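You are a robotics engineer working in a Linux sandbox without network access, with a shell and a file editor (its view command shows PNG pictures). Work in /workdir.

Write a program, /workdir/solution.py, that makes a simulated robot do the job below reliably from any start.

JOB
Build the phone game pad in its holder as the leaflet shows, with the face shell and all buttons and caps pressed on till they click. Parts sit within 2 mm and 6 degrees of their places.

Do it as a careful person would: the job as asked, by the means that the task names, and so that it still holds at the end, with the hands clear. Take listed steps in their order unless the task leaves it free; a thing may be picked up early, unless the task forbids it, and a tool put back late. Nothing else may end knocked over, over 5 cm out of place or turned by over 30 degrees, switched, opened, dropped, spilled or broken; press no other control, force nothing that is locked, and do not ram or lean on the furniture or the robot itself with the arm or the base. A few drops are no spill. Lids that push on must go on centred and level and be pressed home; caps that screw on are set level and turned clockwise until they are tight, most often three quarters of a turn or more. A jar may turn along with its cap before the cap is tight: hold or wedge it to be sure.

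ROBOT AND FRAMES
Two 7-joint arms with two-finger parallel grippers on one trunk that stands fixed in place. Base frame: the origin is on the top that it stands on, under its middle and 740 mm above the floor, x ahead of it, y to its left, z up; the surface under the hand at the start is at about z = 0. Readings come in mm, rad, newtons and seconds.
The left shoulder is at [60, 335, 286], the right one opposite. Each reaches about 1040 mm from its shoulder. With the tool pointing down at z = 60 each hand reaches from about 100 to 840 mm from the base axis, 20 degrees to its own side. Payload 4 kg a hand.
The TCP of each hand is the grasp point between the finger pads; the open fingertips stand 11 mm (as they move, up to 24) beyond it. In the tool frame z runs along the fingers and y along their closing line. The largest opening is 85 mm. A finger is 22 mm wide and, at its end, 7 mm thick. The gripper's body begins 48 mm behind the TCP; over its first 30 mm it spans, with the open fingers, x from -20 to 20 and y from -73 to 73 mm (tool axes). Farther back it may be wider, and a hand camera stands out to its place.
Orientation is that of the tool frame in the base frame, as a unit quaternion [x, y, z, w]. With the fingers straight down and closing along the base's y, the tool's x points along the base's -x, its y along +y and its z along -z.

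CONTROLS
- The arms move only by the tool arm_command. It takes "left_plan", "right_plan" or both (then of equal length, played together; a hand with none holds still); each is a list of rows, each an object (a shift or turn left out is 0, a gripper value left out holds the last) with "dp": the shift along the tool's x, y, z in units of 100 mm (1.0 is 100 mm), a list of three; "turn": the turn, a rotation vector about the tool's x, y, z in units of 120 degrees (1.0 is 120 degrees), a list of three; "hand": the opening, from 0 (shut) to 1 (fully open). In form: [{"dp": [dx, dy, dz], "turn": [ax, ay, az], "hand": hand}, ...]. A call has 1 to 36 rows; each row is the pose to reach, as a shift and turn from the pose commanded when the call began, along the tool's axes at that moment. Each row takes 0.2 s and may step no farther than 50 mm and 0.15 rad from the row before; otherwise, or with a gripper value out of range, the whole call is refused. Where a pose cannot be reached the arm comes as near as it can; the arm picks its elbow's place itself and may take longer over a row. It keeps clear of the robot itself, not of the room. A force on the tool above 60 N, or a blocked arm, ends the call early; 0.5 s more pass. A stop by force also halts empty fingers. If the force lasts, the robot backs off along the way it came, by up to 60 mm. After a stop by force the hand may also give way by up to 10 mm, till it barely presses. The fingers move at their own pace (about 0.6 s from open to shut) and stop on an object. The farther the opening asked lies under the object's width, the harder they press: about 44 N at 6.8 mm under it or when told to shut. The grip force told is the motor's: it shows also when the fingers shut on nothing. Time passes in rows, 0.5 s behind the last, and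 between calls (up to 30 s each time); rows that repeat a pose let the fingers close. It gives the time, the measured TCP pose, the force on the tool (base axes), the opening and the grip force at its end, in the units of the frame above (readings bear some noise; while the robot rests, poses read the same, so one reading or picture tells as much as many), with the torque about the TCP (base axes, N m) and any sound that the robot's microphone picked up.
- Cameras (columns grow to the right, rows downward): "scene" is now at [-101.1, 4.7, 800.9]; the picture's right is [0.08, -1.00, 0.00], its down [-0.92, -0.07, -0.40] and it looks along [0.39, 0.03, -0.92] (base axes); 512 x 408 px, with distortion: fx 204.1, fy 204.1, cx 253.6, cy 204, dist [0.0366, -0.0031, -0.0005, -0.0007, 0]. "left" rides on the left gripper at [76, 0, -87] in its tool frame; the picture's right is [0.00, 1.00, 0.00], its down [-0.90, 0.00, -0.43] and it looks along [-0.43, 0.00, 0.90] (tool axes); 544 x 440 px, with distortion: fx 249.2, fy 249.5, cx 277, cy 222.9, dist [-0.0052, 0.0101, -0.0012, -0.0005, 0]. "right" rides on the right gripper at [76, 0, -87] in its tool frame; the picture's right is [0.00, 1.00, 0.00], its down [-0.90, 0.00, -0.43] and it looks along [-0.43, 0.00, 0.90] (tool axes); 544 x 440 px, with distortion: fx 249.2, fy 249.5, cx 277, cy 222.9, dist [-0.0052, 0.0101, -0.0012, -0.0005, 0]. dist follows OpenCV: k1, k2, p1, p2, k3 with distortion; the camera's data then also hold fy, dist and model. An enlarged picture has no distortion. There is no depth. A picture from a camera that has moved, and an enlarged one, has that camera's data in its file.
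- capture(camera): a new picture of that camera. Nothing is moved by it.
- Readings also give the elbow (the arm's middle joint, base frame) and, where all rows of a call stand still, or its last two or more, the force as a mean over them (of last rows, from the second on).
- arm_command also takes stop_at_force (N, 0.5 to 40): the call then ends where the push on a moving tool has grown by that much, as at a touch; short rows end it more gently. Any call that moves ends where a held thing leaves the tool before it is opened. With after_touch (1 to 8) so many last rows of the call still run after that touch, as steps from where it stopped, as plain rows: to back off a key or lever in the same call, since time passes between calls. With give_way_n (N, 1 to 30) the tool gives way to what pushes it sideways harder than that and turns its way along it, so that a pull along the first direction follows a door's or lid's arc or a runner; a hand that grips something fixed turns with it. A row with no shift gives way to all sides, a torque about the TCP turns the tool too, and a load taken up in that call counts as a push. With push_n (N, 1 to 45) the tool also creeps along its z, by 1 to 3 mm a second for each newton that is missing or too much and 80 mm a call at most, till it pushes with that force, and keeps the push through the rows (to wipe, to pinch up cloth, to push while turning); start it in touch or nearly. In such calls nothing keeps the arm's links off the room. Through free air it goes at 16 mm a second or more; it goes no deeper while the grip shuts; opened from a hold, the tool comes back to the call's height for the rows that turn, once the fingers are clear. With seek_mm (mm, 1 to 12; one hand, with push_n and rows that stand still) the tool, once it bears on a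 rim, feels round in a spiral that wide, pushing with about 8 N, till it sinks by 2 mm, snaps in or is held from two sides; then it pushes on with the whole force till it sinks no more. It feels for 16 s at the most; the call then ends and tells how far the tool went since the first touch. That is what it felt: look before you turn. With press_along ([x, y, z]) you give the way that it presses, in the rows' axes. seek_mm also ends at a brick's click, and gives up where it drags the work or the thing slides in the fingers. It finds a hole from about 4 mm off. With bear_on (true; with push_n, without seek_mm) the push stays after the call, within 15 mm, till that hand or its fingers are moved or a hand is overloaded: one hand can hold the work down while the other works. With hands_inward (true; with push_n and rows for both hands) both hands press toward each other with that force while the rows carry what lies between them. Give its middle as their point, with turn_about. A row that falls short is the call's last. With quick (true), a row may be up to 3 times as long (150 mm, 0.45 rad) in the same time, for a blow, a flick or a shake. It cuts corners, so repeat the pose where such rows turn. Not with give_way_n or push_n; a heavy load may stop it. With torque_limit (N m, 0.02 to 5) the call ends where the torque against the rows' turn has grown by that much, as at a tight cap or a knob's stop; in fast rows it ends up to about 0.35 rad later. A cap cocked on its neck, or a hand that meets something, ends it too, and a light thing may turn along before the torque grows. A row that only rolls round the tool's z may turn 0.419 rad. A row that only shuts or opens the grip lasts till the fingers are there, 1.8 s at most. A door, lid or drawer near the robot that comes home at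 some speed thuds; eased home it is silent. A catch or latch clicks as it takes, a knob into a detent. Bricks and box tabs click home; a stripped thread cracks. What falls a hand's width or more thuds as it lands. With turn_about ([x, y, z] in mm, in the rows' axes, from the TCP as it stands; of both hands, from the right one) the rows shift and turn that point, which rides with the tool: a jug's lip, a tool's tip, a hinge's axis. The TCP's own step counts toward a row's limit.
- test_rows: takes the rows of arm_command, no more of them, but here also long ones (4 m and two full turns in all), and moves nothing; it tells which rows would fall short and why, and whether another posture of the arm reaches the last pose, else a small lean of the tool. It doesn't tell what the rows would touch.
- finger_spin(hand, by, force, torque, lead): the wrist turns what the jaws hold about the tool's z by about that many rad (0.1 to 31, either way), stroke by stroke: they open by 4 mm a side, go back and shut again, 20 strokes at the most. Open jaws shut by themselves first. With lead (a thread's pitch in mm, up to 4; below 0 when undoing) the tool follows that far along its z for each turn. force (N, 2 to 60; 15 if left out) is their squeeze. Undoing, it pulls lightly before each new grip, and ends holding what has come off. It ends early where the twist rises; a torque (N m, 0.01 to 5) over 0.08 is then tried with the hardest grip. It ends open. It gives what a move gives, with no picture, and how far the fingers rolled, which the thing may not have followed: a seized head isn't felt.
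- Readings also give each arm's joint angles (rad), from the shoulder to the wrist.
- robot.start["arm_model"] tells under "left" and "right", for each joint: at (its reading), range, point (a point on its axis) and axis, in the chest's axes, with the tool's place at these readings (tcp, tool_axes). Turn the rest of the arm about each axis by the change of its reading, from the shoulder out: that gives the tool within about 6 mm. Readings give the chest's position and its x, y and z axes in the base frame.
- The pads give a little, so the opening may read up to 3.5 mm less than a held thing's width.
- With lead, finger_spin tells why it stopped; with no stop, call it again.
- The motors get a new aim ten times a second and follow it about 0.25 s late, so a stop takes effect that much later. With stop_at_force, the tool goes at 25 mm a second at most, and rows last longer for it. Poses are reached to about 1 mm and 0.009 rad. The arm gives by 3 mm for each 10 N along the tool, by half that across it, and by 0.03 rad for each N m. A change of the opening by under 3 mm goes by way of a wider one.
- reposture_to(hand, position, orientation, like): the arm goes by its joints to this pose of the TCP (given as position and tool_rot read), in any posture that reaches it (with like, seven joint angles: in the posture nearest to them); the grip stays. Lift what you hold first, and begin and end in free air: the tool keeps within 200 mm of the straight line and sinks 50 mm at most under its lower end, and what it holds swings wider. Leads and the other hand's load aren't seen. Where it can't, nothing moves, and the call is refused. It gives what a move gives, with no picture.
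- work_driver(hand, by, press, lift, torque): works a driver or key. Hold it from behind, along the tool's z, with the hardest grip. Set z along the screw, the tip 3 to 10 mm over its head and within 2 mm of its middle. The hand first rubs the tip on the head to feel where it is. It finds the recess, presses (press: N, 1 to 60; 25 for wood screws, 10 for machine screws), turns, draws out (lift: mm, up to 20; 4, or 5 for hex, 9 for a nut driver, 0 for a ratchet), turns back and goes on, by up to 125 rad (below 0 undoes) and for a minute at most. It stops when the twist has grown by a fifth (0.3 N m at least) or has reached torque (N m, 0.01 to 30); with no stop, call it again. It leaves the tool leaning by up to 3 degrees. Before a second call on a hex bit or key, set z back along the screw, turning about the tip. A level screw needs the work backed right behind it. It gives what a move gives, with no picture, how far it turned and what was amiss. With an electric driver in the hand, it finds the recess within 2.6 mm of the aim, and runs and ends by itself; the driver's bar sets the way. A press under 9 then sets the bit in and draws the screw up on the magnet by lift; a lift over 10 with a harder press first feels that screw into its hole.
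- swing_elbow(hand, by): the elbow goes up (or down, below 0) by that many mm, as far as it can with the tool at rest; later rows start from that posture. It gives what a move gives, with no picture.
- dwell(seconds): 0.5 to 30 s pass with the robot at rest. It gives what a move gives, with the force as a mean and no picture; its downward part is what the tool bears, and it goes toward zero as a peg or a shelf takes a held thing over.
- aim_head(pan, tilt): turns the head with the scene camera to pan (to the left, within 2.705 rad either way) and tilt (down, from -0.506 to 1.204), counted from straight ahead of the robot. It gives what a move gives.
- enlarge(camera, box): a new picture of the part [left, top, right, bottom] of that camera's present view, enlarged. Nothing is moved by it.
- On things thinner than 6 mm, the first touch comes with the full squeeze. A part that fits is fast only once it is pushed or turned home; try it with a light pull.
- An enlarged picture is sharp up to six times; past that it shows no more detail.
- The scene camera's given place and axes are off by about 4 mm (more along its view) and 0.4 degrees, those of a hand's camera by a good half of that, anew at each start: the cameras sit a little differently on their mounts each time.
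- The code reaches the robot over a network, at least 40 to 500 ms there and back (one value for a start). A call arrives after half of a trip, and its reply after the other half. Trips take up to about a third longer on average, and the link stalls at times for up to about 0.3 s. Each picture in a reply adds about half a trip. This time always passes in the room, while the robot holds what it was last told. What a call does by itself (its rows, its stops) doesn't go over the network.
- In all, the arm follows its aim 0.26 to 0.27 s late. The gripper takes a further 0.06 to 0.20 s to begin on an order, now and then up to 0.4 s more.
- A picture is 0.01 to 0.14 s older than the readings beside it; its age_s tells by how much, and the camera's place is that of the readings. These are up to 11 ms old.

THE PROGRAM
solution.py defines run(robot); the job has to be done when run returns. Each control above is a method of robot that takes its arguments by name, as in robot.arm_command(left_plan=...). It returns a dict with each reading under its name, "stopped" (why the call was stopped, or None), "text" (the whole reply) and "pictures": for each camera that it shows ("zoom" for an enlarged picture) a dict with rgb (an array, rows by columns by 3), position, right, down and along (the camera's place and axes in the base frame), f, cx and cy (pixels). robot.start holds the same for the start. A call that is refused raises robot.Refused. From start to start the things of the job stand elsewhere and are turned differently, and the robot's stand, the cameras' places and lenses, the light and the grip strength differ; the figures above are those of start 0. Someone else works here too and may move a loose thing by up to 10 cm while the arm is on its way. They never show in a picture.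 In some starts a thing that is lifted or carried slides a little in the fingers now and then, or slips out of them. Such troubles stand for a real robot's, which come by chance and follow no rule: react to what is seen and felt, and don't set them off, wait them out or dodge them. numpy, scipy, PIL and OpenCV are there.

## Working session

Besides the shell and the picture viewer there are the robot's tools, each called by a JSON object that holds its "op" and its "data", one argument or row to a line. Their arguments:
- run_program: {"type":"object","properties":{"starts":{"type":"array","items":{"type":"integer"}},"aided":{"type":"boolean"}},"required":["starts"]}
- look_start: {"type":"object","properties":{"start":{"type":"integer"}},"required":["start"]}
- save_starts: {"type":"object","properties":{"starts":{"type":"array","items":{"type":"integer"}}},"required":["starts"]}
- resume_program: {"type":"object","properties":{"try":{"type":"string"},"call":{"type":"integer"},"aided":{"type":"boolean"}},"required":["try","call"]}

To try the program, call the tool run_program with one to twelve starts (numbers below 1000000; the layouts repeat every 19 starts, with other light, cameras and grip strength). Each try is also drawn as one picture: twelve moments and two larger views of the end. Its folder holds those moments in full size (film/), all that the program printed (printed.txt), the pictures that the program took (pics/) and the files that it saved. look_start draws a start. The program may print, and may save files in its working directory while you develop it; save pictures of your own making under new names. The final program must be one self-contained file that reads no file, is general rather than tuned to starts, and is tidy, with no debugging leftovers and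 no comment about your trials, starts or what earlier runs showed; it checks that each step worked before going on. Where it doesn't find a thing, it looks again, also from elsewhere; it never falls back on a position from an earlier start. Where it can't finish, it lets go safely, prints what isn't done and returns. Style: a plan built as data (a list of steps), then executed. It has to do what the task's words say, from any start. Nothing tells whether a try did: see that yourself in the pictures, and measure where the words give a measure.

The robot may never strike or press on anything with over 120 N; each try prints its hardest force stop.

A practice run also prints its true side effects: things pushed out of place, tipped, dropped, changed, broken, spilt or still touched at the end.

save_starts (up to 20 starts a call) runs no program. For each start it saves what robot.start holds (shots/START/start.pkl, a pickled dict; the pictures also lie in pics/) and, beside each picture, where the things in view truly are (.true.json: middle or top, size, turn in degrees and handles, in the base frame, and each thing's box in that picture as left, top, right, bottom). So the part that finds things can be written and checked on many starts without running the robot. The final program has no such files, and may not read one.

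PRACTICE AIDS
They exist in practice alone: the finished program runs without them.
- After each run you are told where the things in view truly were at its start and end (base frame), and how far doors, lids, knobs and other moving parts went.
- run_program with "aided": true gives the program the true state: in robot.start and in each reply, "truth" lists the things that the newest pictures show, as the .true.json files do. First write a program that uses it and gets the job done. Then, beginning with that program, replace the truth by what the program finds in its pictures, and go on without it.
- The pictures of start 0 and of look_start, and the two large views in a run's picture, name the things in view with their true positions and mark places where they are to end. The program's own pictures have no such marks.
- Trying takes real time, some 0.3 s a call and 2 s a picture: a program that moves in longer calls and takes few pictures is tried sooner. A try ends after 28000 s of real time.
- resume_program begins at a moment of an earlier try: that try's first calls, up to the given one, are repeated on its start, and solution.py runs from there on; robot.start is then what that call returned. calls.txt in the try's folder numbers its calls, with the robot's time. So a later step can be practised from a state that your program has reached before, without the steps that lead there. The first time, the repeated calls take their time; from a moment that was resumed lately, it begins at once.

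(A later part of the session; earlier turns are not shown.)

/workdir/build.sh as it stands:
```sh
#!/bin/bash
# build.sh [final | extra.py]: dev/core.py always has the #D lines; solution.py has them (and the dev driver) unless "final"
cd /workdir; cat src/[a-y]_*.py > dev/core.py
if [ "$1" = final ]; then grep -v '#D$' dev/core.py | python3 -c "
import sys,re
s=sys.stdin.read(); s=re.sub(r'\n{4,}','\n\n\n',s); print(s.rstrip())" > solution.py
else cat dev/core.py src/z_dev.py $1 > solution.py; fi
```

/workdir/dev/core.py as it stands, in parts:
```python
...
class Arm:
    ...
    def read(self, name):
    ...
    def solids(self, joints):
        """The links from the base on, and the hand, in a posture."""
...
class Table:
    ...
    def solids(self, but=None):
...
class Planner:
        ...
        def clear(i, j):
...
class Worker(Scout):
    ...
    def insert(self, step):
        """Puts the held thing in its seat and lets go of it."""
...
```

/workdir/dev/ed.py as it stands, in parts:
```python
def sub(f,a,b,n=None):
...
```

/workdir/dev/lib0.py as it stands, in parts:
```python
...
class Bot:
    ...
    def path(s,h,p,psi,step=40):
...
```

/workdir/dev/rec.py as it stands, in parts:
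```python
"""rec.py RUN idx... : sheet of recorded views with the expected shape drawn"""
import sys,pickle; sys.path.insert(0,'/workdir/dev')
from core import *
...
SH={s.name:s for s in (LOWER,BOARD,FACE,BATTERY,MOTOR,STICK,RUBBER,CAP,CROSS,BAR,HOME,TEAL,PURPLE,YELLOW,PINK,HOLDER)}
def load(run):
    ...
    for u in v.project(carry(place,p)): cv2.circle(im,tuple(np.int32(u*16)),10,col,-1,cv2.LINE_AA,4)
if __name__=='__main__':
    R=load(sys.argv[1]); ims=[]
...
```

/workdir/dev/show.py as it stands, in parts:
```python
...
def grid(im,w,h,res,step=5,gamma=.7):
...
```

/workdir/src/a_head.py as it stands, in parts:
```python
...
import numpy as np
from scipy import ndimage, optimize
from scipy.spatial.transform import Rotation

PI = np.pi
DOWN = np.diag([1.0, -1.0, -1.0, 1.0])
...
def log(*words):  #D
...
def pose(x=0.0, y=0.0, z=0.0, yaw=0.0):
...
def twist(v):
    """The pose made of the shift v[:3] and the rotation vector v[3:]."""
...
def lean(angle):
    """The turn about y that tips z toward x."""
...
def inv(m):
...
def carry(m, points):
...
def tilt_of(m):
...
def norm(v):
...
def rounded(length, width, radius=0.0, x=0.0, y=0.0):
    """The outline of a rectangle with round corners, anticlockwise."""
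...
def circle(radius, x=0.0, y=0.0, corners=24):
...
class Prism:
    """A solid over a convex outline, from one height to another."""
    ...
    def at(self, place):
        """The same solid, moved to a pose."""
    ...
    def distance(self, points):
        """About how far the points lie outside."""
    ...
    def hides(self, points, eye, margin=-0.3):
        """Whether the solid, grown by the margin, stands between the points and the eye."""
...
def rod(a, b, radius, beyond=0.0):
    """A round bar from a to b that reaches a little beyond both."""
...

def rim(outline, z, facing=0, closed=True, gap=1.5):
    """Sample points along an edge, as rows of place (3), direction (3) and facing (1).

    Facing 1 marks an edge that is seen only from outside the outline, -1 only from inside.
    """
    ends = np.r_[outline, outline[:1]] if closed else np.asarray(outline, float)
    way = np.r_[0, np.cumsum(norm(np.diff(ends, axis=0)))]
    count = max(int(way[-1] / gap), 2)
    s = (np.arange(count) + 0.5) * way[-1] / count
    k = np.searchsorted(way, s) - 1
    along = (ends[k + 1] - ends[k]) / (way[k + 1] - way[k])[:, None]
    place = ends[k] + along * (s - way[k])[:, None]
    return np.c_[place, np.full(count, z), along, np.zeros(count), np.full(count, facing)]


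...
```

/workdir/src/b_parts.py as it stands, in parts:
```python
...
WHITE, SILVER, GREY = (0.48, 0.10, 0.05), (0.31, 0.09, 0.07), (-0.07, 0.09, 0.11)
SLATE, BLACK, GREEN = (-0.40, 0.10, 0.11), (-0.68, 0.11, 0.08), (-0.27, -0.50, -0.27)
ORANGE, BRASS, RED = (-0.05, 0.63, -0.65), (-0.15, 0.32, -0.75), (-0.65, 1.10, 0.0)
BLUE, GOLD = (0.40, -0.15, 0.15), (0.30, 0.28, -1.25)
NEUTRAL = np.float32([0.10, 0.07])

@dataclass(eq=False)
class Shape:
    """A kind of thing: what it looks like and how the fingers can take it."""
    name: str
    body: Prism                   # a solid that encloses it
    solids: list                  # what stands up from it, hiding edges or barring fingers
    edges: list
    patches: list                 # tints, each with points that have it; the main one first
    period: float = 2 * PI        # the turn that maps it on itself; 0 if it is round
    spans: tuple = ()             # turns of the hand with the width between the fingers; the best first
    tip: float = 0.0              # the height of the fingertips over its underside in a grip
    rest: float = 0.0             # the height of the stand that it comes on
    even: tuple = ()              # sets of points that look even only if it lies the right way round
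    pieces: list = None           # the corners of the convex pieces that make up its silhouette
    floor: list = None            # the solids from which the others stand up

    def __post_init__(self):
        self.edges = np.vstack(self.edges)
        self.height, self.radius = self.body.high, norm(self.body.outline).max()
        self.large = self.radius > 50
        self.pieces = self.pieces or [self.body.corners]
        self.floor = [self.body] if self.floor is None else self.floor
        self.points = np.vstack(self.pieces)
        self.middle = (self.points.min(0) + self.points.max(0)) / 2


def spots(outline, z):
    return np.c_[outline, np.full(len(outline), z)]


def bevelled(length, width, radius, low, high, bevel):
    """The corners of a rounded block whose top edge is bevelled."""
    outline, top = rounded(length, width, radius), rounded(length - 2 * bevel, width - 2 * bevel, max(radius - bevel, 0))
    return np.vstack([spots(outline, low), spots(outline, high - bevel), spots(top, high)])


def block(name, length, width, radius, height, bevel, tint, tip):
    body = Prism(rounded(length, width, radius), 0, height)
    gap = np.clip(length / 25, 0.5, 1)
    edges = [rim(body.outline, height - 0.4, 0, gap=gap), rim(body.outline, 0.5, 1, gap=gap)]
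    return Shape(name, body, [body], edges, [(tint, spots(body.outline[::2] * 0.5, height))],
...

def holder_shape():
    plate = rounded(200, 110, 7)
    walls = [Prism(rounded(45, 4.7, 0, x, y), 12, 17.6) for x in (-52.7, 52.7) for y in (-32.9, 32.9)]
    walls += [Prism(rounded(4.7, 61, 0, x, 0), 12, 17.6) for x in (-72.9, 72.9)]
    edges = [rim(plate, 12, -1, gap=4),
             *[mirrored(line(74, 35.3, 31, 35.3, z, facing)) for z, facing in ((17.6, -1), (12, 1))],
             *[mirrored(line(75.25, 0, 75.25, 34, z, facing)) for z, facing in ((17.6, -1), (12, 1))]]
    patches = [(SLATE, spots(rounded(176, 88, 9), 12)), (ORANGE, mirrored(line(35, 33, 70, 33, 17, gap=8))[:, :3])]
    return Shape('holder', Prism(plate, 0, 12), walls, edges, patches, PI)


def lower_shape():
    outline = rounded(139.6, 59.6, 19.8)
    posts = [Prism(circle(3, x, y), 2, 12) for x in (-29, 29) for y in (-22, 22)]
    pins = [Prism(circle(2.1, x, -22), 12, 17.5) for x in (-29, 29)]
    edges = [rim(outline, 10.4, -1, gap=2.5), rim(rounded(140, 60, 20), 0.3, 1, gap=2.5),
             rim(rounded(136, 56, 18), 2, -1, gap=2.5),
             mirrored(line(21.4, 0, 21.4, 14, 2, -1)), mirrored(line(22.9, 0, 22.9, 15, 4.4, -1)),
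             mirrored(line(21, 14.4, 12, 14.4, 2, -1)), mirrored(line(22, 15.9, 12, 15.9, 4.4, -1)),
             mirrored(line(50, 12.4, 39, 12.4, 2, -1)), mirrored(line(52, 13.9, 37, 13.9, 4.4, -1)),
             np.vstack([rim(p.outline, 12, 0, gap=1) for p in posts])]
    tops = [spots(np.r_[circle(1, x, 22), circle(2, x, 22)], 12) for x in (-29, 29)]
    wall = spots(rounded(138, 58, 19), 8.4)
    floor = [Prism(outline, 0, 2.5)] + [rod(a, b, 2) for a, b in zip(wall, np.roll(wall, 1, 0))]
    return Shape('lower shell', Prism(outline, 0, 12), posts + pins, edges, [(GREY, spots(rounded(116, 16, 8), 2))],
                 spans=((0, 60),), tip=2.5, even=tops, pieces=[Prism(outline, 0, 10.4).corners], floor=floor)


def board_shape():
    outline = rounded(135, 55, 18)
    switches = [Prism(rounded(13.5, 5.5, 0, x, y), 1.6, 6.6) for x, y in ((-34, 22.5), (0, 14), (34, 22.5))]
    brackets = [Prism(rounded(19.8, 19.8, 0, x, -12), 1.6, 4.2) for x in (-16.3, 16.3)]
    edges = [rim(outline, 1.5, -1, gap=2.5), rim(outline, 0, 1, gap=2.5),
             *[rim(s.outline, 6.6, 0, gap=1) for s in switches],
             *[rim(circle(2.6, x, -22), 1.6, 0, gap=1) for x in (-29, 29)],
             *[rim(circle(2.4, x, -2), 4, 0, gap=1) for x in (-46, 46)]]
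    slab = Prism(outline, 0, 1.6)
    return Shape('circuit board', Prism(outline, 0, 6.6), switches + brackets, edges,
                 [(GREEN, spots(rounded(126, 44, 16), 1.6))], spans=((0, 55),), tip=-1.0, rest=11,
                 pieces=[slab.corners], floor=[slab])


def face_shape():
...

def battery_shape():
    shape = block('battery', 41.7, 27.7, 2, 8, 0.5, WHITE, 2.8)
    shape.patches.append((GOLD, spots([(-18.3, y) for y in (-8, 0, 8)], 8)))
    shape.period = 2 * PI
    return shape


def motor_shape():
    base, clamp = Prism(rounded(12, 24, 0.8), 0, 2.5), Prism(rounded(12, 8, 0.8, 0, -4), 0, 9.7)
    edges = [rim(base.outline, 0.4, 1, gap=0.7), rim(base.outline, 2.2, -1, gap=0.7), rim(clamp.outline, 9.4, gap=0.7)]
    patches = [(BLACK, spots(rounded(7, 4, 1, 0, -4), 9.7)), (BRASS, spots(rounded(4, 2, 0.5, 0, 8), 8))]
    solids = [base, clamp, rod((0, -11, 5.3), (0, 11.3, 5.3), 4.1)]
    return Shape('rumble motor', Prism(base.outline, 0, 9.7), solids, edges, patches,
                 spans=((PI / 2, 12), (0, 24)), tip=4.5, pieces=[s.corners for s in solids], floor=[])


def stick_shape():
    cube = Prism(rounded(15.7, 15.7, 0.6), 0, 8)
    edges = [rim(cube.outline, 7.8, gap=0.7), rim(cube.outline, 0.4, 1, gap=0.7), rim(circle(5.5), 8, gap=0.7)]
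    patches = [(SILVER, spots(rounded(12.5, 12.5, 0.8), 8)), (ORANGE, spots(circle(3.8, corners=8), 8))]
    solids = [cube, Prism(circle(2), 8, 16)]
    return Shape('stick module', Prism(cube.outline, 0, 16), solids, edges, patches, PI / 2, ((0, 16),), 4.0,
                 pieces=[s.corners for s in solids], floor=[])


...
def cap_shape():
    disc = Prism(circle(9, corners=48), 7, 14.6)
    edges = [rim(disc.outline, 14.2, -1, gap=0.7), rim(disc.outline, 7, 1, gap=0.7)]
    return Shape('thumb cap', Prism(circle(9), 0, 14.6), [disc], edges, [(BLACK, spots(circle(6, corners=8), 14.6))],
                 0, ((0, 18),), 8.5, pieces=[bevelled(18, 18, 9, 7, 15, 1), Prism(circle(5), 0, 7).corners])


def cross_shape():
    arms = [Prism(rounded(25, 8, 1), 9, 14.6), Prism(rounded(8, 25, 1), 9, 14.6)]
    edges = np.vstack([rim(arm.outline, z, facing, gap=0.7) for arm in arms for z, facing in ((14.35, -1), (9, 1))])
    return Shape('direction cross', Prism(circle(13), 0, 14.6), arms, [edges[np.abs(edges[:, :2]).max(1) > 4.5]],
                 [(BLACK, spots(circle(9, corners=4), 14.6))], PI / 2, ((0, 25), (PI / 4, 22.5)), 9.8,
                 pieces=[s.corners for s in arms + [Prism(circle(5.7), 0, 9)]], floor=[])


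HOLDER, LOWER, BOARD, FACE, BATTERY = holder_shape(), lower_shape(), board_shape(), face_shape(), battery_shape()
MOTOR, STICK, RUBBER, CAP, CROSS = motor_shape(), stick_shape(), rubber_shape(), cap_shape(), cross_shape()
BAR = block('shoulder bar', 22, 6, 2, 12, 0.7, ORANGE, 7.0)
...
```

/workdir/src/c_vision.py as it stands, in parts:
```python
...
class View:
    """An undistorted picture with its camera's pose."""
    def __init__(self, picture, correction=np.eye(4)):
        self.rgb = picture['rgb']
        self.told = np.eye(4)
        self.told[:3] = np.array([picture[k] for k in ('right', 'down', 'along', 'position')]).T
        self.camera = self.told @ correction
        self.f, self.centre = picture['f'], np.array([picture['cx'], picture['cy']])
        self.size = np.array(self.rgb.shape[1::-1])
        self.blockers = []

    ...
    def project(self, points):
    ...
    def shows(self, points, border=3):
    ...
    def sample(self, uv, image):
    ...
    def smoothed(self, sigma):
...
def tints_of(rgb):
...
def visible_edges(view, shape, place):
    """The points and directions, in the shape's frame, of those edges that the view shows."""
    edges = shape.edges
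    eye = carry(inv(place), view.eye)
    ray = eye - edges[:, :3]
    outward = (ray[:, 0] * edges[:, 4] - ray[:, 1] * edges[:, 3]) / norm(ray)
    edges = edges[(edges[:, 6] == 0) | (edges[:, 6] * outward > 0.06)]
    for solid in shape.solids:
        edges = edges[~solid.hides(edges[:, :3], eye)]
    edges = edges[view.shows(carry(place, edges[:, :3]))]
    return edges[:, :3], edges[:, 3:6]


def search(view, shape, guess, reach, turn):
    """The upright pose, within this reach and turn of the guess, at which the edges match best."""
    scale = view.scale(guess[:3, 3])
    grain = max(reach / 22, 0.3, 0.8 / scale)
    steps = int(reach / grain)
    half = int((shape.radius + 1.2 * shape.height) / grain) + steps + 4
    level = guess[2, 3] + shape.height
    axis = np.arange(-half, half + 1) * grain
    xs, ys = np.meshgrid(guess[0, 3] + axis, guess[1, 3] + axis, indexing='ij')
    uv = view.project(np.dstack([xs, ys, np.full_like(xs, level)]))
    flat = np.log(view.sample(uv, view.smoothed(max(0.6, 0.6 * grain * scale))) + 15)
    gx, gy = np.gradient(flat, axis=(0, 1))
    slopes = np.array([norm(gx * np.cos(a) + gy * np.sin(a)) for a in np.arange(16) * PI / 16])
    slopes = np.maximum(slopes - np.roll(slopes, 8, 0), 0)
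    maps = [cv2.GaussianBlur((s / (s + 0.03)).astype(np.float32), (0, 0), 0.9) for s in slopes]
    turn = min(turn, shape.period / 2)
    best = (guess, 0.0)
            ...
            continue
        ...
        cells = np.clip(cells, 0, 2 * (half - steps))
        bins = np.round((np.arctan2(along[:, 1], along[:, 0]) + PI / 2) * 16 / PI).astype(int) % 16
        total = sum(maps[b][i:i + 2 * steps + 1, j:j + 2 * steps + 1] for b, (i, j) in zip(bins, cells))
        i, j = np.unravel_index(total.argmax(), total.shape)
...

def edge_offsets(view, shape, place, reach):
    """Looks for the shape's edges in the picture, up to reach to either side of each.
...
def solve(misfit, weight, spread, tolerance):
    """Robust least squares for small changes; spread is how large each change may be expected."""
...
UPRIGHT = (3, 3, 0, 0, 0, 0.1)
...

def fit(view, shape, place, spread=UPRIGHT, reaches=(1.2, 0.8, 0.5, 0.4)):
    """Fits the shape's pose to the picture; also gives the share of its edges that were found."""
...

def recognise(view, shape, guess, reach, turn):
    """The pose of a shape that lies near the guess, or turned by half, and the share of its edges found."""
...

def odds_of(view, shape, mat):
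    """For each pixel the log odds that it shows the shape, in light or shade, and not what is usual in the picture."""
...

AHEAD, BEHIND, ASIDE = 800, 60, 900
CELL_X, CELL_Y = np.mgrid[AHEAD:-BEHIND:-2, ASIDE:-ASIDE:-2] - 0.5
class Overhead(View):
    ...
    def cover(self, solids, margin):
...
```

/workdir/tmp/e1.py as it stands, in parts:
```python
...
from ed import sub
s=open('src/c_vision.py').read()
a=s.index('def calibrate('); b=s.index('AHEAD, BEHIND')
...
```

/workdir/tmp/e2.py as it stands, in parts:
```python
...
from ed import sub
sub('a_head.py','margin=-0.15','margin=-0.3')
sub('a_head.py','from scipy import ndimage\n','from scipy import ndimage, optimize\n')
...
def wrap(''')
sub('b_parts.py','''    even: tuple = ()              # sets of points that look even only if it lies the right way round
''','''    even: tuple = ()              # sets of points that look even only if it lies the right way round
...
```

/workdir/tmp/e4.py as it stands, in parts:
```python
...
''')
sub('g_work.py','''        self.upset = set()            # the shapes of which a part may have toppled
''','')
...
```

View /workdir/tmp/rec.png

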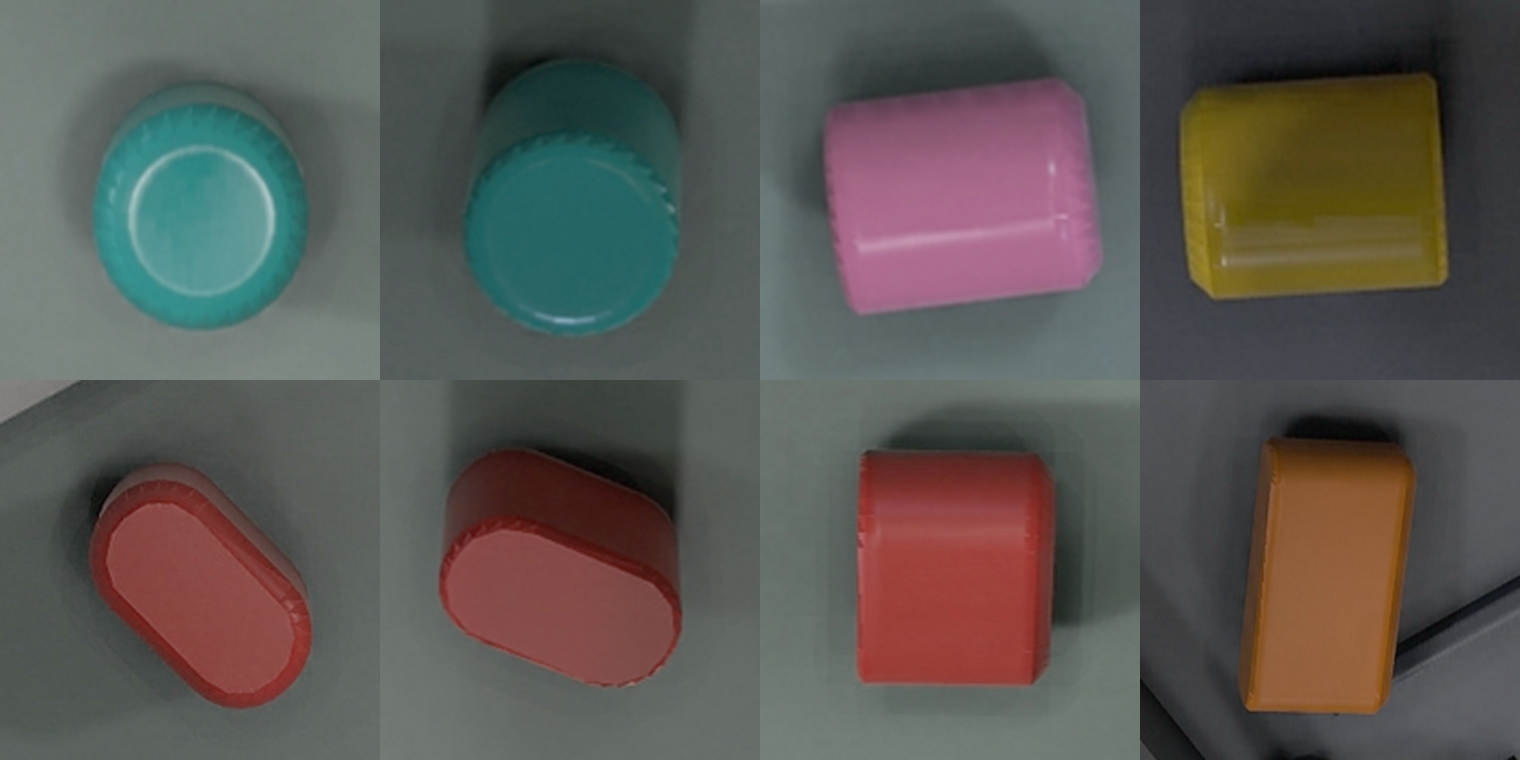

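```bash
cd /workdir; cp -r src tmp/src_ctx5; python3 - <<'E'
import sys,re; sys.path.insert(0,'dev')
from ed import sub
sub('a_head.py','from scipy import ndimage, optimize\nfrom scipy.spatial.transform','from numpy.lib.stride_tricks import sliding_window_view\nfrom scipy import ndimage\nfrom scipy.spatial import ConvexHull\nfrom scipy.spatial.transform')
s=open('src/a_head.py').read()
i=s.index('def rim(')
s=s[:i]+'''def grid(*axes):
    return np.stack(np.meshgrid(*axes, indexing='ij'), -1)


def rim(outline, z, facing=0, closed=True, gap=1.5):
    """Sample points along a level edge, as rows of place, direction and two sides from which it is seen.

    Facing 1 marks an edge that is seen only from outside the outline, -1 only from inside.
    """
    ends = np.r_[outline, outline[:1]] if closed else np.asarray(outline, float)
    way = np.r_[0, np.cumsum(norm(np.diff(ends, axis=0)))]
    count = max(int(way[-1] / gap), 2)
    s = (np.arange(count) + 0.5) * way[-1] / count
    k = np.searchsorted(way, s) - 1
    along = np.c_[(ends[k + 1] - ends[k]) / (way[k + 1] - way[k])[:, None], np.zeros(count)]
    place = np.c_[ends[k], np.full(count, z)] + along * (s - way[k])[:, None]
    side = facing * np.cross(along, [0, 0, 1]) + [0, 0, facing == 0]
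    return np.c_[place, along, side, side]


def line(x0, y0, x1, y1, z, facing=0, gap=1.5):
    return rim([(x0, y0), (x1, y1)], z, facing, False, gap)


def mirrored(edge):
    """The edge with its three mirror images about the x and y axes."""
    return np.vstack([edge * np.tile([sx, sy, 1], 4) for sx in (1, -1) for sy in (1, -1)])


class Piece(Prism):
    """A convex piece of a thing in one tint, with sample points on its edges and its faces."""

    def __init__(self, corners, tint, gap):
        hull = ConvexHull(corners)
        planes = hull.equations[np.unique(hull.equations.round(4) + 0, axis=0, return_index=True)[1]]
        self.corners, self.tint, self.normals, self.offsets = corners, tint, planes[:, :3], -planes[:, 3]
        edges = []
        for (face, k), other in np.ndenumerate(hull.neighbors):
            sides, (a, b) = hull.equations[[face, other], :3], corners[np.delete(hull.simplices[face], k)]
            if other > face and sides[0] @ sides[1] < 0.9999:
                count = round(norm(b - a) / gap)
                edges += [np.r_[a + (b - a) * (n + 0.5) / count, (b - a) / norm(b - a), sides.ravel()] for n in range(count)]
        self.edges = np.reshape(edges, (-1, 12))
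        step = 1.5 * gap
        points = grid(*[np.arange(low - 0.37 * step, high + step, step) for low, high in zip(corners.min(0), corners.max(0))])
        points = points.reshape(-1, 3)
        heights = points @ self.normals.T - self.offsets
        near, face = np.nonzero(np.abs(heights) < step / 2)
        points = points[near] - heights[near, face, None] * self.normals[face]
        on_face = (points @ self.normals.T - self.offsets).max(1) < 1e-3
        self.faces = np.c_[points, step ** 2 * self.normals[face]][on_face]


'''
open('src/a_head.py','w').write(s)

s=open('src/b_parts.py').read()
i,j=s.index('@dataclass(eq=False)\nclass Shape'),s.index('def holder_shape')
s=s[:i]+'''@dataclass(eq=False)
class Shape:
    """A kind of thing: what it looks like and how the fingers can take it."""
    name: str
    body: Prism                   # a solid that encloses it
    solids: list                  # what stands up from it, hiding edges or barring fingers
    edges: list                   # those that show well when it stands upright
    patches: list                 # tints, each with points that have it; the main one first
    period: float = 2 * PI        # the turn that maps it on itself; 0 if it is round
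    spans: tuple = ()             # turns of the hand with the width between the fingers; the best first
    tip: float = 0.0              # the height of the fingertips over its underside in a grip
    rest: float = 0.0             # the height of the stand that it comes on
    even: tuple = ()              # sets of points that look even only if it lies the right way round
    pieces: list = None           # its convex pieces, each as corners and tint
    floor: list = None            # the solids from which the others stand up

    def __post_init__(self):
        self.edges = np.vstack(self.edges)
        self.height, self.radius = self.body.high, norm(self.body.outline).max()
        self.large = self.radius > 50
        self.pieces = [Piece(corners, tint, max(0.7, self.radius / 20))
                       for corners, tint in self.pieces or [(self.body.corners, self.patches[0][0])]]
        self.floor = [self.body] if self.floor is None else self.floor
        self.points = np.vstack([piece.corners for piece in self.pieces])
        self.middle = (self.points.min(0) + self.points.max(0)) / 2
        self.size = norm(self.points - self.middle).max()
        self.tumbled = copy(self)     # as it shows from any side
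        if not self.large:
            self.tumbled.solids, self.tumbled.edges = self.pieces, np.vstack([piece.edges for piece in self.pieces])


def spots(outline, z):
    return np.c_[outline, np.full(len(outline), z)]


def bevelled(length, width, radius, low, high, below=0.4, above=0.4):
    """The corners of a rounded block with a bevel below and one above."""
    return np.vstack([spots(rounded(length - 2 * inset, width - 2 * inset, max(radius - inset, 0)), z)
                      for inset, z in ((below, low), (0, low + below), (0, high - above), (above, high))])


def block(name, length, width, radius, height, bevel, tint, tip, marks=()):
    """A plain part with a bevel round its underside, and maybe coloured marks on its top."""
    body = Prism(rounded(length, width, radius), 0, height)
    gap = np.clip(length / 25, 0.5, 1)
    edges = [rim(body.outline, height - 0.4, 0, gap=gap), rim(body.outline, max(bevel, 0.5), 1, gap=gap)]
    patches = [(tint, spots(body.outline[::2] * 0.5, height))]
    patches += [(mark, spots((outline + outline.mean(0)) / 2, height)) for outline, mark in marks]
    pieces = [(bevelled(length, width, radius, 0, height, bevel), tint)]
    pieces += [(Prism(outline, height - 0.8, height + 0.05).corners, mark) for outline, mark in marks]
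    return Shape(name, body, [body], edges, patches, 2 * PI if marks else PI * (length > width),
                 ((0, width), (PI / 2, length)), tip, pieces=pieces)


'''+s[j:]
open('src/b_parts.py','w').write(s)
sub('b_parts.py',"pieces=[Prism(outline, 0, 10.4).corners], floor=floor)","pieces=[(Prism(outline, 0, 10.4).corners, GREY)], floor=floor)")
sub('b_parts.py',"pieces=[slab.corners], floor","pieces=[(slab.corners, GREEN)], floor")
s=open('src/b_parts.py').read()
i,j=s.index('def battery_shape'),s.index('def motor_shape'); open('src/b_parts.py','w').write(s[:i]+s[j:])
sub('b_parts.py',"""HOLDER, LOWER, BOARD, FACE, BATTERY = holder_shape(), lower_shape(), board_shape(), face_shape(), battery_shape()
""","""HOLDER, LOWER, BOARD, FACE = holder_shape(), lower_shape(), board_shape(), face_shape()
BATTERY = block('battery', 41.7, 27.7, 2, 8, 0.5, WHITE, 2.8, [(rounded(4, 26, 0, -18.3), GOLD)])
""")
sub('b_parts.py',"""    return Shape('rumble motor', Prism(base.outline, 0, 9.7), solids, edges, patches,
                 spans=((PI / 2, 12), (0, 24)), tip=4.5, pieces=[s.corners for s in solids], floor=[])""",
"""    pieces = [(base.corners, BLACK), (clamp.corners, BLACK), (rod((0, -11, 5.3), (0, 4, 5.3), 4.1).corners, SILVER),
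              (rod((0, 6, 5.3), (0, 11, 5.3), 4.1).corners, BRASS)]
    return Shape('rumble motor', Prism(base.outline, 0, 9.7), solids, edges, patches,
                 spans=((PI / 2, 12), (0, 24)), tip=4.5, pieces=pieces, floor=[])""")
sub('b_parts.py',"""    return Shape('stick module', Prism(cube.outline, 0, 16), solids, edges, patches, PI / 2, ((0, 16),), 4.0,
                 pieces=[s.corners for s in solids], floor=[])""",
"""    pieces = [(cube.corners, SILVER), (solids[1].corners, WHITE), (Prism(circle(5.5), 7.2, 8.05).corners, ORANGE)]
    return Shape('stick module', Prism(cube.outline, 0, 16), solids, edges, patches, PI / 2, ((0, 16),), 4.0,
                 pieces=pieces, floor=[])""")
sub('b_parts.py',"pieces=[bevelled(18, 18, 9, 7, 15, 1), Prism(circle(5), 0, 7).corners])","pieces=[(bevelled(18, 18, 9, 7.5, 15), BLACK), (bevelled(9.5, 9.5, 4.75, 0, 8.5), BLACK)])")
sub('b_parts.py',"pieces=[s.corners for s in arms + [Prism(circle(5.7), 0, 9)]], floor=[])","pieces=[(s.corners, BLACK) for s in arms + [Prism(circle(5.7), 0, 9.5)]], floor=[])")

sub('c_vision.py','''    ray = eye - edges[:, :3]
    outward = (ray[:, 0] * edges[:, 4] - ray[:, 1] * edges[:, 3]) / norm(ray)
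    edges = edges[(edges[:, 6] == 0) | (edges[:, 6] * outward > 0.06)]
''','''    ray = eye - edges[:, :3]
    first, second = ((side * ray).sum(1) > 0.06 * norm(ray) for side in (edges[:, 6:9], edges[:, 9:]))
    bend = (edges[:, 6:9] * edges[:, 9:]).sum(1)
    edges = edges[(first != second) | first & ((bend < 0.8) | (bend > 0.9999))]
''')
sub('c_vision.py','''def search(view''','''def edge_maps(image):
    """For each of 16 directions a map, from 0 to 1, of the edges across it."""
    gx, gy = np.gradient(np.log(image + 15), axis=(0, 1))
    slopes = np.array([norm(gx * np.cos(a) + gy * np.sin(a)) for a in np.arange(16) * PI / 16])
    slopes = np.maximum(slopes - np.roll(slopes, 8, 0), 0)
    return [cv2.GaussianBlur((s / (s + 0.03)).astype(np.float32), (0, 0), 0.9) for s in slopes]


def map_for(along):
    """Which of the edge maps show edges that run in these directions."""
    return np.round((np.arctan2(along[:, 1], along[:, 0]) + PI / 2) * 16 / PI).astype(int) % 16


def search(view''')
s=open('src/c_vision.py').read()
i,j=s.index('    flat = np.log(view.sample(uv'),s.index('    turn = min(turn, shape.period / 2)')
s=s[:i]+"    maps = edge_maps(view.sample(uv, view.smoothed(max(0.6, 0.6 * grain * scale))))\n"+s[j:]
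s=s.replace("""        bins = np.round((np.arctan2(along[:, 1], along[:, 0]) + PI / 2) * 16 / PI).astype(int) % 16
""","").replace("in zip(bins, cells))","in zip(map_for(along), cells))")
i,j=s.index('def fit('),s.index('def recognise(')
s=s[:i]+'''def fit(views, shape, place, spread=UPRIGHT, reaches=(1.2, 0.8, 0.5, 0.4), tolerance=0.35):
    """Fits the shape's pose to pictures; also gives the share of its edges found within the tolerance."""
    def misfit(x):
        return np.concatenate([((view.project(carry(place @ twist(x), points)) - found) * normal).sum(1) / scale
                               for view, scale, (points, normal, found, _) in zip(views, scales, edges)])

    spread = np.array(spread) * [1, 1, 1, 1, 1, shape.period > 0]
    scales = [view.scale(place[:3, 3]) for view in views]
    for reach in reaches:
        edges = [edge_offsets(view, shape, place, reach) for view in views]
        weight = np.concatenate([e[3] for e in edges])
        change = solve(misfit, weight, spread, reach / 2)
        share = np.mean(weight * (np.abs(misfit(change)) < max(tolerance, 1.0 / min(scales))))
        place = place @ twist(change)
    return place, share


'''+s[j:]
s=s.replace("fit(view, shape,","fit([view], shape,")
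i,j=s.index('def odds_of('),s.index('AHEAD, BEHIND, ASIDE')
s=s[:i]+'''def odds_of(view, shape, mat, point):
    """For each tint of the shape, a map of the log odds that a pixel shows it and not the surroundings.

    A colour belongs to the surroundings if the picture has more of it than the shape could account for.
    """
    def cells(tints):
        return tuple(np.clip((tints - [2.3, -2, -2]) / [0.1, 0.025, 0.025], 0, [33, 159, 159]).round().astype(int).T)

    def density(tints, blur):
        counts = np.zeros((34, 160, 160), np.float32)
        np.add.at(counts, cells(tints), 1 / len(tints))
        return ndimage.gaussian_filter(counts, blur)

    def lit(tint):
        shade, full, mirror = grid(np.linspace(-1.1, 0.3, 15), np.linspace(0.35, 1.25, 40), np.linspace(0, 1, 5)).reshape(-1, 3).T
        hue = NEUTRAL + np.outer(full, tint[1:] - NEUTRAL) - np.outer(mirror * (1 if tint is SILVER else -0.5 * np.minimum(shade, 0)), NEUTRAL)
        return density(mat + np.c_[tint[0] + shade, hue], (1.5, 1.2, 1.2))

    tints = tints_of(view.smoothed(1)).reshape(-1, 3)
    own = 2 * (shape.size * view.scale(point)) ** 2 / len(tints) / (2 * PI) ** 1.5
    usual = np.maximum(density(tints[::5], 1) - own * (not shape.large), 1e-5)
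    if shape.large:
        usual = np.minimum(usual, 1e-4)
    usual += 0.3 * density(mat + np.outer(np.linspace(-1.2, 0.4, 17), [1, 0, 0]), 1)
    seen = cells(tints)
    return {tint: np.clip(np.log(lit(tint)[seen] / usual[seen] + 1e-9), -2, 2).reshape(view.rgb.shape[:2])
            for tint in {piece.tint for piece in shape.pieces}}


def silhouette(view, solids):
    """The pixels that the solids cover."""
    mask = np.zeros(view.rgb.shape[:2], np.uint8)
    for solid in solids:
        cv2.fillConvexPoly(mask, cv2.convexHull(np.int32(view.project(solid.corners).clip(-9999, 9999))), 1)
    return mask


def gather(views, shape, point, reach, solids):
    """The places, within reach of a point and outside the solids, where the views' odds agree best."""
    axis = np.arange(-reach, reach + 1, 2.0)
    cells = grid(point[0] + axis, point[1] + axis, np.arange(1, 56, 2.0))
    flat = cells.reshape(len(axis), -1, 3)
    odds = [np.where(view.shows(flat), view.sample(view.project(flat), np.max(list(view.odds.values()), 0)), 0.5)
            for view in views]
    odds = np.maximum(np.min(odds, 0), 0).reshape(cells.shape[:3]) * (np.sum(np.array(odds) != 0.5, 0) > 1).reshape(cells.shape[:3])
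    for solid in solids:
        near = ((cells > solid.bounds[0] - 1) & (cells < solid.bounds[1] + 1)).all(-1) & (odds > 0)
        odds[near] *= solid.distance(cells[near]) > 1
    odds = ndimage.gaussian_filter(odds, np.array([1, 1, 0]) * shape.radius / 7 + 1)
    peaks = (odds > max(0.1, odds.max() / 3)) & (odds == ndimage.maximum_filter(odds, int(shape.size) + 2))
    log('gather', np.sort(odds[peaks])[::-1][:4], odds.max())  #D
    return cells[peaks][np.argsort(-odds[peaks])[:3]]


class Matcher:
    """Rates poses of a shape round a point by the colours and edges that a view shows there."""

    def __init__(self, view, shape, point, reach):
        self.view, self.shape = view, shape
        grain = max(0.5, shape.size / 25, 1 / view.scale(point))
        self.zoom, self.steps = grain * view.scale(point), int(1.6 * reach / grain)
        self.half, self.middle = int(1.4 * shape.size / grain) + 2, view.project(point)
        axis = np.arange(-self.half - self.steps, self.half + self.steps + 1)
        uv = self.middle + self.zoom * grid(axis, axis)
        maps = edge_maps(view.sample(uv, view.smoothed(0.5 * self.zoom)))
        maps += [view.sample(uv, cv2.GaussianBlur(view.odds[piece.tint], (0, 0), 0.7 * self.zoom)) for piece in shape.pieces]
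        self.windows = sliding_window_view(np.array(maps), [2 * self.steps + 1] * 2, (1, 2))

    def rate(self, place, shifts):
        """The ratings of a pose, moved by each of the shifts."""
        view, shape = self.view, self.shape.tumbled
        points, along = visible_edges(view, shape, place)
        along = view.project(carry(place, points + along)) - view.project(carry(place, points))
        kinds, weights = map_for(along), np.full(len(points), 1 / (len(points) + 10))
        eye = carry(inv(place), view.eye)
        for k, piece in enumerate(shape.pieces):
            area = piece.faces[:, 3:] @ eye / norm(eye)
            seen = area > 0
            for other in shape.pieces:
                if other is not piece:
                    seen[seen] = ~other.hides(piece.faces[seen, :3], eye, 0)
            points, kinds = np.r_[points, piece.faces[seen, :3]], np.r_[kinds, np.full(seen.sum(), 16 + k)]
            weights = np.r_[weights, area[seen] * COLOURS / shape.area]
        cells = np.round((view.project(carry(place, points)) - self.middle) / self.zoom).astype(int) + self.half
        ratings = np.tensordot(np.float32(weights), self.windows[kinds, *np.clip(cells, 0, 2 * self.half).T], 1)
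        middle = carry(place, shape.middle)
        moves = (view.project(middle + shifts) - view.project(middle)) / self.zoom + self.steps
        return view.sample(moves[None, :, ::-1], ratings)[0]


COLOURS = 0.2


def attitude(views, shape, point):
    """The pose of a shape that lies anyhow near a point, and a rating of how well the views bear it out."""
    def best_shift(place, shifts):
        ratings = np.mean([matcher.rate(place, shifts) for matcher in matchers], 0)
        return ratings.max(), pose(*shifts[ratings.argmax()]) @ place

    def refined(place):
        try:
            place, share = fit(views, shape.tumbled, place, (3, 3, 3, 0.2, 0.2, 0.2), reaches, 0.2)
        except Trouble:
            return -1, place
        return (share + best_shift(place, np.zeros((1, 3)))[0]) / 2, place

    reach = 4 + 0.3 * shape.size
    reaches = (5, 4, 3, 2, 2, 1.2, 0.8, 0.5) if shape.large else (2, 1.5, 1, 0.7, 0.5, 0.3)
    matchers = [Matcher(view, shape, point, reach) for view in views]
    shifts = grid(*[np.linspace(-reach, reach, 23)] * 3).reshape(-1, 3)
    turns = np.arange(0, (shape.period or 0.1) - 0.01, PI / 4 if shape is CROSS else PI / 2)
    lies = [lean(tilt) @ pose(yaw=turn) for tilt in np.radians([55, 90, 130]) for turn in turns]
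    lies = [(lie, yaw) for lie in lies for yaw in np.arange(20) * PI / 10] * (not shape.large)
    lies += [(lie, yaw) for lie in (np.eye(4), DOWN)[:2 - shape.large] for yaw in np.arange(0, shape.period or 0.1, 3.5 / shape.radius)]
    found = sorted((best_shift(pose(*point, yaw) @ lie @ pose(*-shape.middle), shifts) for lie, yaw in lies), key=lambda f: -f[0])
    rating, place = max((refined(place) for _, place in found[:10]), key=lambda f: f[0])
    flips = [pose(yaw=PI)] if shape.large else [lean(PI), DOWN]
    rivals = [(rating, place)] + [refined(place @ pose(*shape.middle) @ flip @ pose(*-shape.middle)) for flip in flips]
    log('attitude', np.array([found[0][0]] + [r[0] for r in rivals]))  #D
    return max(rivals, key=lambda f: f[0])[::-1]


'''+s[j:]
open('src/c_vision.py','w').write(s)
sub('b_parts.py',"        self.size = norm(self.points - self.middle).max()\n","        self.size, self.area = norm(self.points - self.middle).max(), ConvexHull(self.points).area / 4\n")
sub('g_work.py',"fit(view, ","fit([view], ",2)
E
./build.sh; cat > dev/t_case.py <<'E'
"""t_case.py RUNPREFIX [-w] [idx..] : offline examine of saved cases; sheet in tmp/rec.png"""
import os; os.environ['OMP_NUM_THREADS']=os.environ['OPENBLAS_NUM_THREADS']='1'
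import sys,pickle,glob,time; sys.path.insert(0,'/workdir/dev')
from rec import *
import core
cv2.setNumThreads(1)
LOG=[]; core.log=lambda *w: LOG.append(w)
def unpack(ds):
    out=[]
    for d in ds:
        p=Prism.__new__(Prism); vars(p).update(d); out.append(p)
    return out
def cases(run):
    out=[]
    for f in sorted(glob.glob(f'/workdir/data/cases/{run}*.pkl')):
        for k,c in enumerate(pickle.load(open(f,'rb'))): c['id']=f.split('/')[-1][:-4]+':%d'%k; out.append(c)
    return out
def views_of(c,odds=True):
    shape=SH[c['shape']]; vs=[]
    for d in c['views']:
        cam=d['camera']; v=View({'rgb':cv2.imdecode(d['rgb'],1),'right':cam[:3,0],'down':cam[:3,1],'along':cam[:3,2],'position':cam[:3,3],'f':d['f'],'cx':d['centre'][0],'cy':d['centre'][1]})
        v.blockers=unpack(d['blockers'])
        if odds:
            known=silhouette(v,v.blockers[:4]+unpack(c['dis']))
            v.odds={t:np.minimum(o,2-2*np.float32(known)) for t,o in odds_of(v,shape,c['mat'],np.array(c['point'],float)).items()}
        vs.append(v)
    return vs
N=170
def pic(v,shape,place,odds=False):
    im=(255*(v.rgb/255.)**0.75).astype(np.uint8)
    if odds: im=np.repeat(np.uint8((np.max(list(v.odds.values()),0)+2)*63)[...,None],3,2)
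    if place is None: return cv2.resize(im,(N,N),interpolation=cv2.INTER_AREA)
    c=v.project(carry(place,shape.middle)); r=int(v.scale(place[:3,3])*(shape.size*1.1+2))
    im=cv2.resize(cv2.getRectSubPix(im,(2*r,2*r),tuple(map(float,c))),(N,N),interpolation=cv2.INTER_AREA)
    f=lambda p:np.int32(((v.project(carry(place,p))-c+r)*N/2/r-0.5)*16)
    if not odds:
        for u in f(visible_edges(v,shape.tumbled,place)[0]): cv2.circle(im,tuple(u),6,(255,255,255),-1,cv2.LINE_AA,4)
        a,b=f([[0,0,shape.height],[0,0,shape.height+4]]); cv2.line(im,tuple(a),tuple(b),(0,255,255),1,cv2.LINE_AA,4)
    return im
def work(c):
    shape=SH[c['shape']]; t=time.time(); vs=views_of(c); LOG.clear()
    ps=gather(vs,shape,c['point'],c['reach'],unpack(c['fixed'])); t1=time.time()
    place,m=max((attitude(vs,shape,p) for p in ps),key=lambda f:f[1],default=(None,0))
    tr=c['truth'][0][1:] if c['truth'] else None
    out=[c['id'],shape.name[:8],len(vs),'R%d'%c['reach'],LOG[0][1]]
    if place is not None:
        mid=carry(place,shape.middle); tilt=np.degrees(tilt_of(place))
        out+=['m %.2f'%m,'tilt %.0f'%tilt,'low %.1f'%carry(place,shape.points)[:,2].min(),[l[1] for l in LOG[1:] if abs(l[1][1:].max()-m)<1e-6][0],'others',[round(float(l[1][1:].max()),2) for l in LOG[1:] if abs(l[1][1:].max()-m)>1e-6]]
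        if tr: out+=['| err %.1f'%norm(mid-tr[0]),'true',tr[2],'BAD' if norm(mid-tr[0])>3 or abs(tilt-tr[2])>15 else '']
    else: out+=['NONE',tr]
    print(*out,'t %.0f+%.0f'%(t1-t,time.time()-t1),flush=True)
    if not vs: return [np.zeros((N,N,3),np.uint8)]*4
    return [pic(v,shape,place) for v in (vs*3)[:3]]+[pic(vs[0],shape,place,True)]
def show(ims):
    ims=ims[:72]; ims+=[ims[0]*0]*(-len(ims)%8)
    cv2.imwrite('/workdir/tmp/rec.png',np.vstack([np.hstack(ims[i:i+8]) for i in range(0,len(ims),8)])[...,::-1])
if __name__=='__main__':
    C=cases(sys.argv[1]); ids=[a for a in sys.argv[2:] if a[0]!='-']
    C=[c for c in C if (any(c['id'].endswith(i) for i in ids) if ids else (c['reach']>100)==('-w' in sys.argv))]
    from multiprocessing import Pool
    show(sum(Pool(2).map(work,C,1),[]))
E
time python3 dev/t_case.py 017 2>&1 | cut -c1-170 | tail -30
```

```text
017_20:3 home but 3 R21 [1.16] m 0.90 tilt 1 low -0.1 [1.   0.9  0.89 0.89] others [] | err 1.1 true 180 BAD t 0+1
017_20:6 shoulder 3 R25 [] NONE ([219.0, 53.0, 24.0], -126.0, 82) t 0+0
017_20:1 directio 3 R27 [1.35] m 0.72 tilt 2 low -0.1 [0.72 0.72 0.45 0.44] others [] | err 0.8 true 0  t 0+2
017_20:8 thumb ca 3 R23 [1.33] m 0.77 tilt 89 low 0.0 [0.82 0.77 0.5  0.5 ] others [] | err 0.5 true 90  t 0+1
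017_21:1 thumb ca 3 R23 [1.63] m 0.92 tilt 1 low -0.1 [1.04 0.92 0.47 0.47] others [] | err 1.1 true 0  t 0+1
017_21:3 shoulder 3 R25 [0.36] m 0.73 tilt 98 low -0.9 [0.71 0.73 0.72 0.73] others [] | err 0.9 true 90  t 0+1
017_21:5 pink but 3 R19 [0.2] m 0.80 tilt 90 low 0.7 [0.72 0.8  0.7  0.71] others [] | err 1.1 true 90  t 0+1
017_21:9 yellow b 3 R19 [1.05] m 0.94 tilt 91 low 11.8 [0.93 0.94 0.84 0.85] others [] | err 0.8 true 90  t 0+1
017_23:1 stick mo 3 R24 [0.84] m 0.69 tilt 2 low 0.1 [0.76 0.69 0.49 0.5 ] others [] | err 0.7 true 0  t 0+1
017_23:3 stick mo 3 R24 [0.7] m 0.71 tilt 1 low -0.1 [0.71 0.71 0.43 0.43] others [] | err 0.7 true 0  t 0+1
017_21:7 directio 3 R27 [1.72 0.66] m 0.71 tilt 59 low -0.3 [0.7  0.71 0.32 0.32] others [0.46] | err 0.7 true 58  t 0+3
017_23:7 directio 3 R27 [1.11] m 0.72 tilt 58 low 0.2 [0.84 0.72 0.34 0.34] others [] | err 0.9 true 58  t 0+2
017_23:5 rumble m 3 R27 [0.85] m 0.69 tilt 95 low -0.2 [0.66 0.69 0.43 0.33] others [] | err 0.4 true 90  t 0+3
017_23:9 thumb ca 3 R23 [1.32] m 0.74 tilt 62 low 0.3 [0.77 0.74 0.47 0.47] others [] | err 1.0 true 63  t 0+1
017_23:11 teal but 3 R19 [1.27] m 0.77 tilt 178 low 0.5 [0.92 0.77 0.75 0.75] others [] | err 0.9 true 180  t 0+1
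017_25:1 stick mo 3 R24 [0.6] m 0.75 tilt 1 low 0.5 [0.73 0.75 0.5  0.5 ] others [] | err 0.7 true 0  t 0+1
017_23:14 rumble m 3 R27 [1.29] m 0.69 tilt 94 low 12.5 [0.8  0.69 0.48 0.38] others [] | err 0.9 true 90  t 0+4
017_25:3 directio 3 R27 [1.06] m 0.72 tilt 58 low -0.2 [0.69 0.72 0.41 0.41] others [] | err 0.6 true 58  t 0+2
017_25:5 thumb ca 3 R23 [0.97] m 0.76 tilt 90 low -0.1 [0.78 0.76 0.51 0.51] others [] | err 0.6 true 90  t 0+1
017_25:7 shoulder 3 R25 [0.19] m 0.78 tilt 1 low 0.1 [0.81 0.78 0.74 0.74] others [] | err 0.4 true 0  t 0+1
017_25:9 home but 3 R21 [0.94] m 0.91 tilt 91 low 0.3 [0.91 0.91 0.83 0.83] others [] | err 0.5 true 90  t 0+1
017_25:15 contact  3 R30 [0.9] m 0.86 tilt 1 low 23.5 [1.08 0.86 0.86 0.86] others [] | err 0.3 true 0  t 0+1
017_25:13 stick mo 3 R24 [0.64 0.29] m 0.70 tilt 179 low 15.2 [0.66 0.7  0.36 0.36] others [0.41] | err 7.8 true 2 BAD t 0+2
real	0m19.937s
user	0m38.562s
sys	0m0.351s
```

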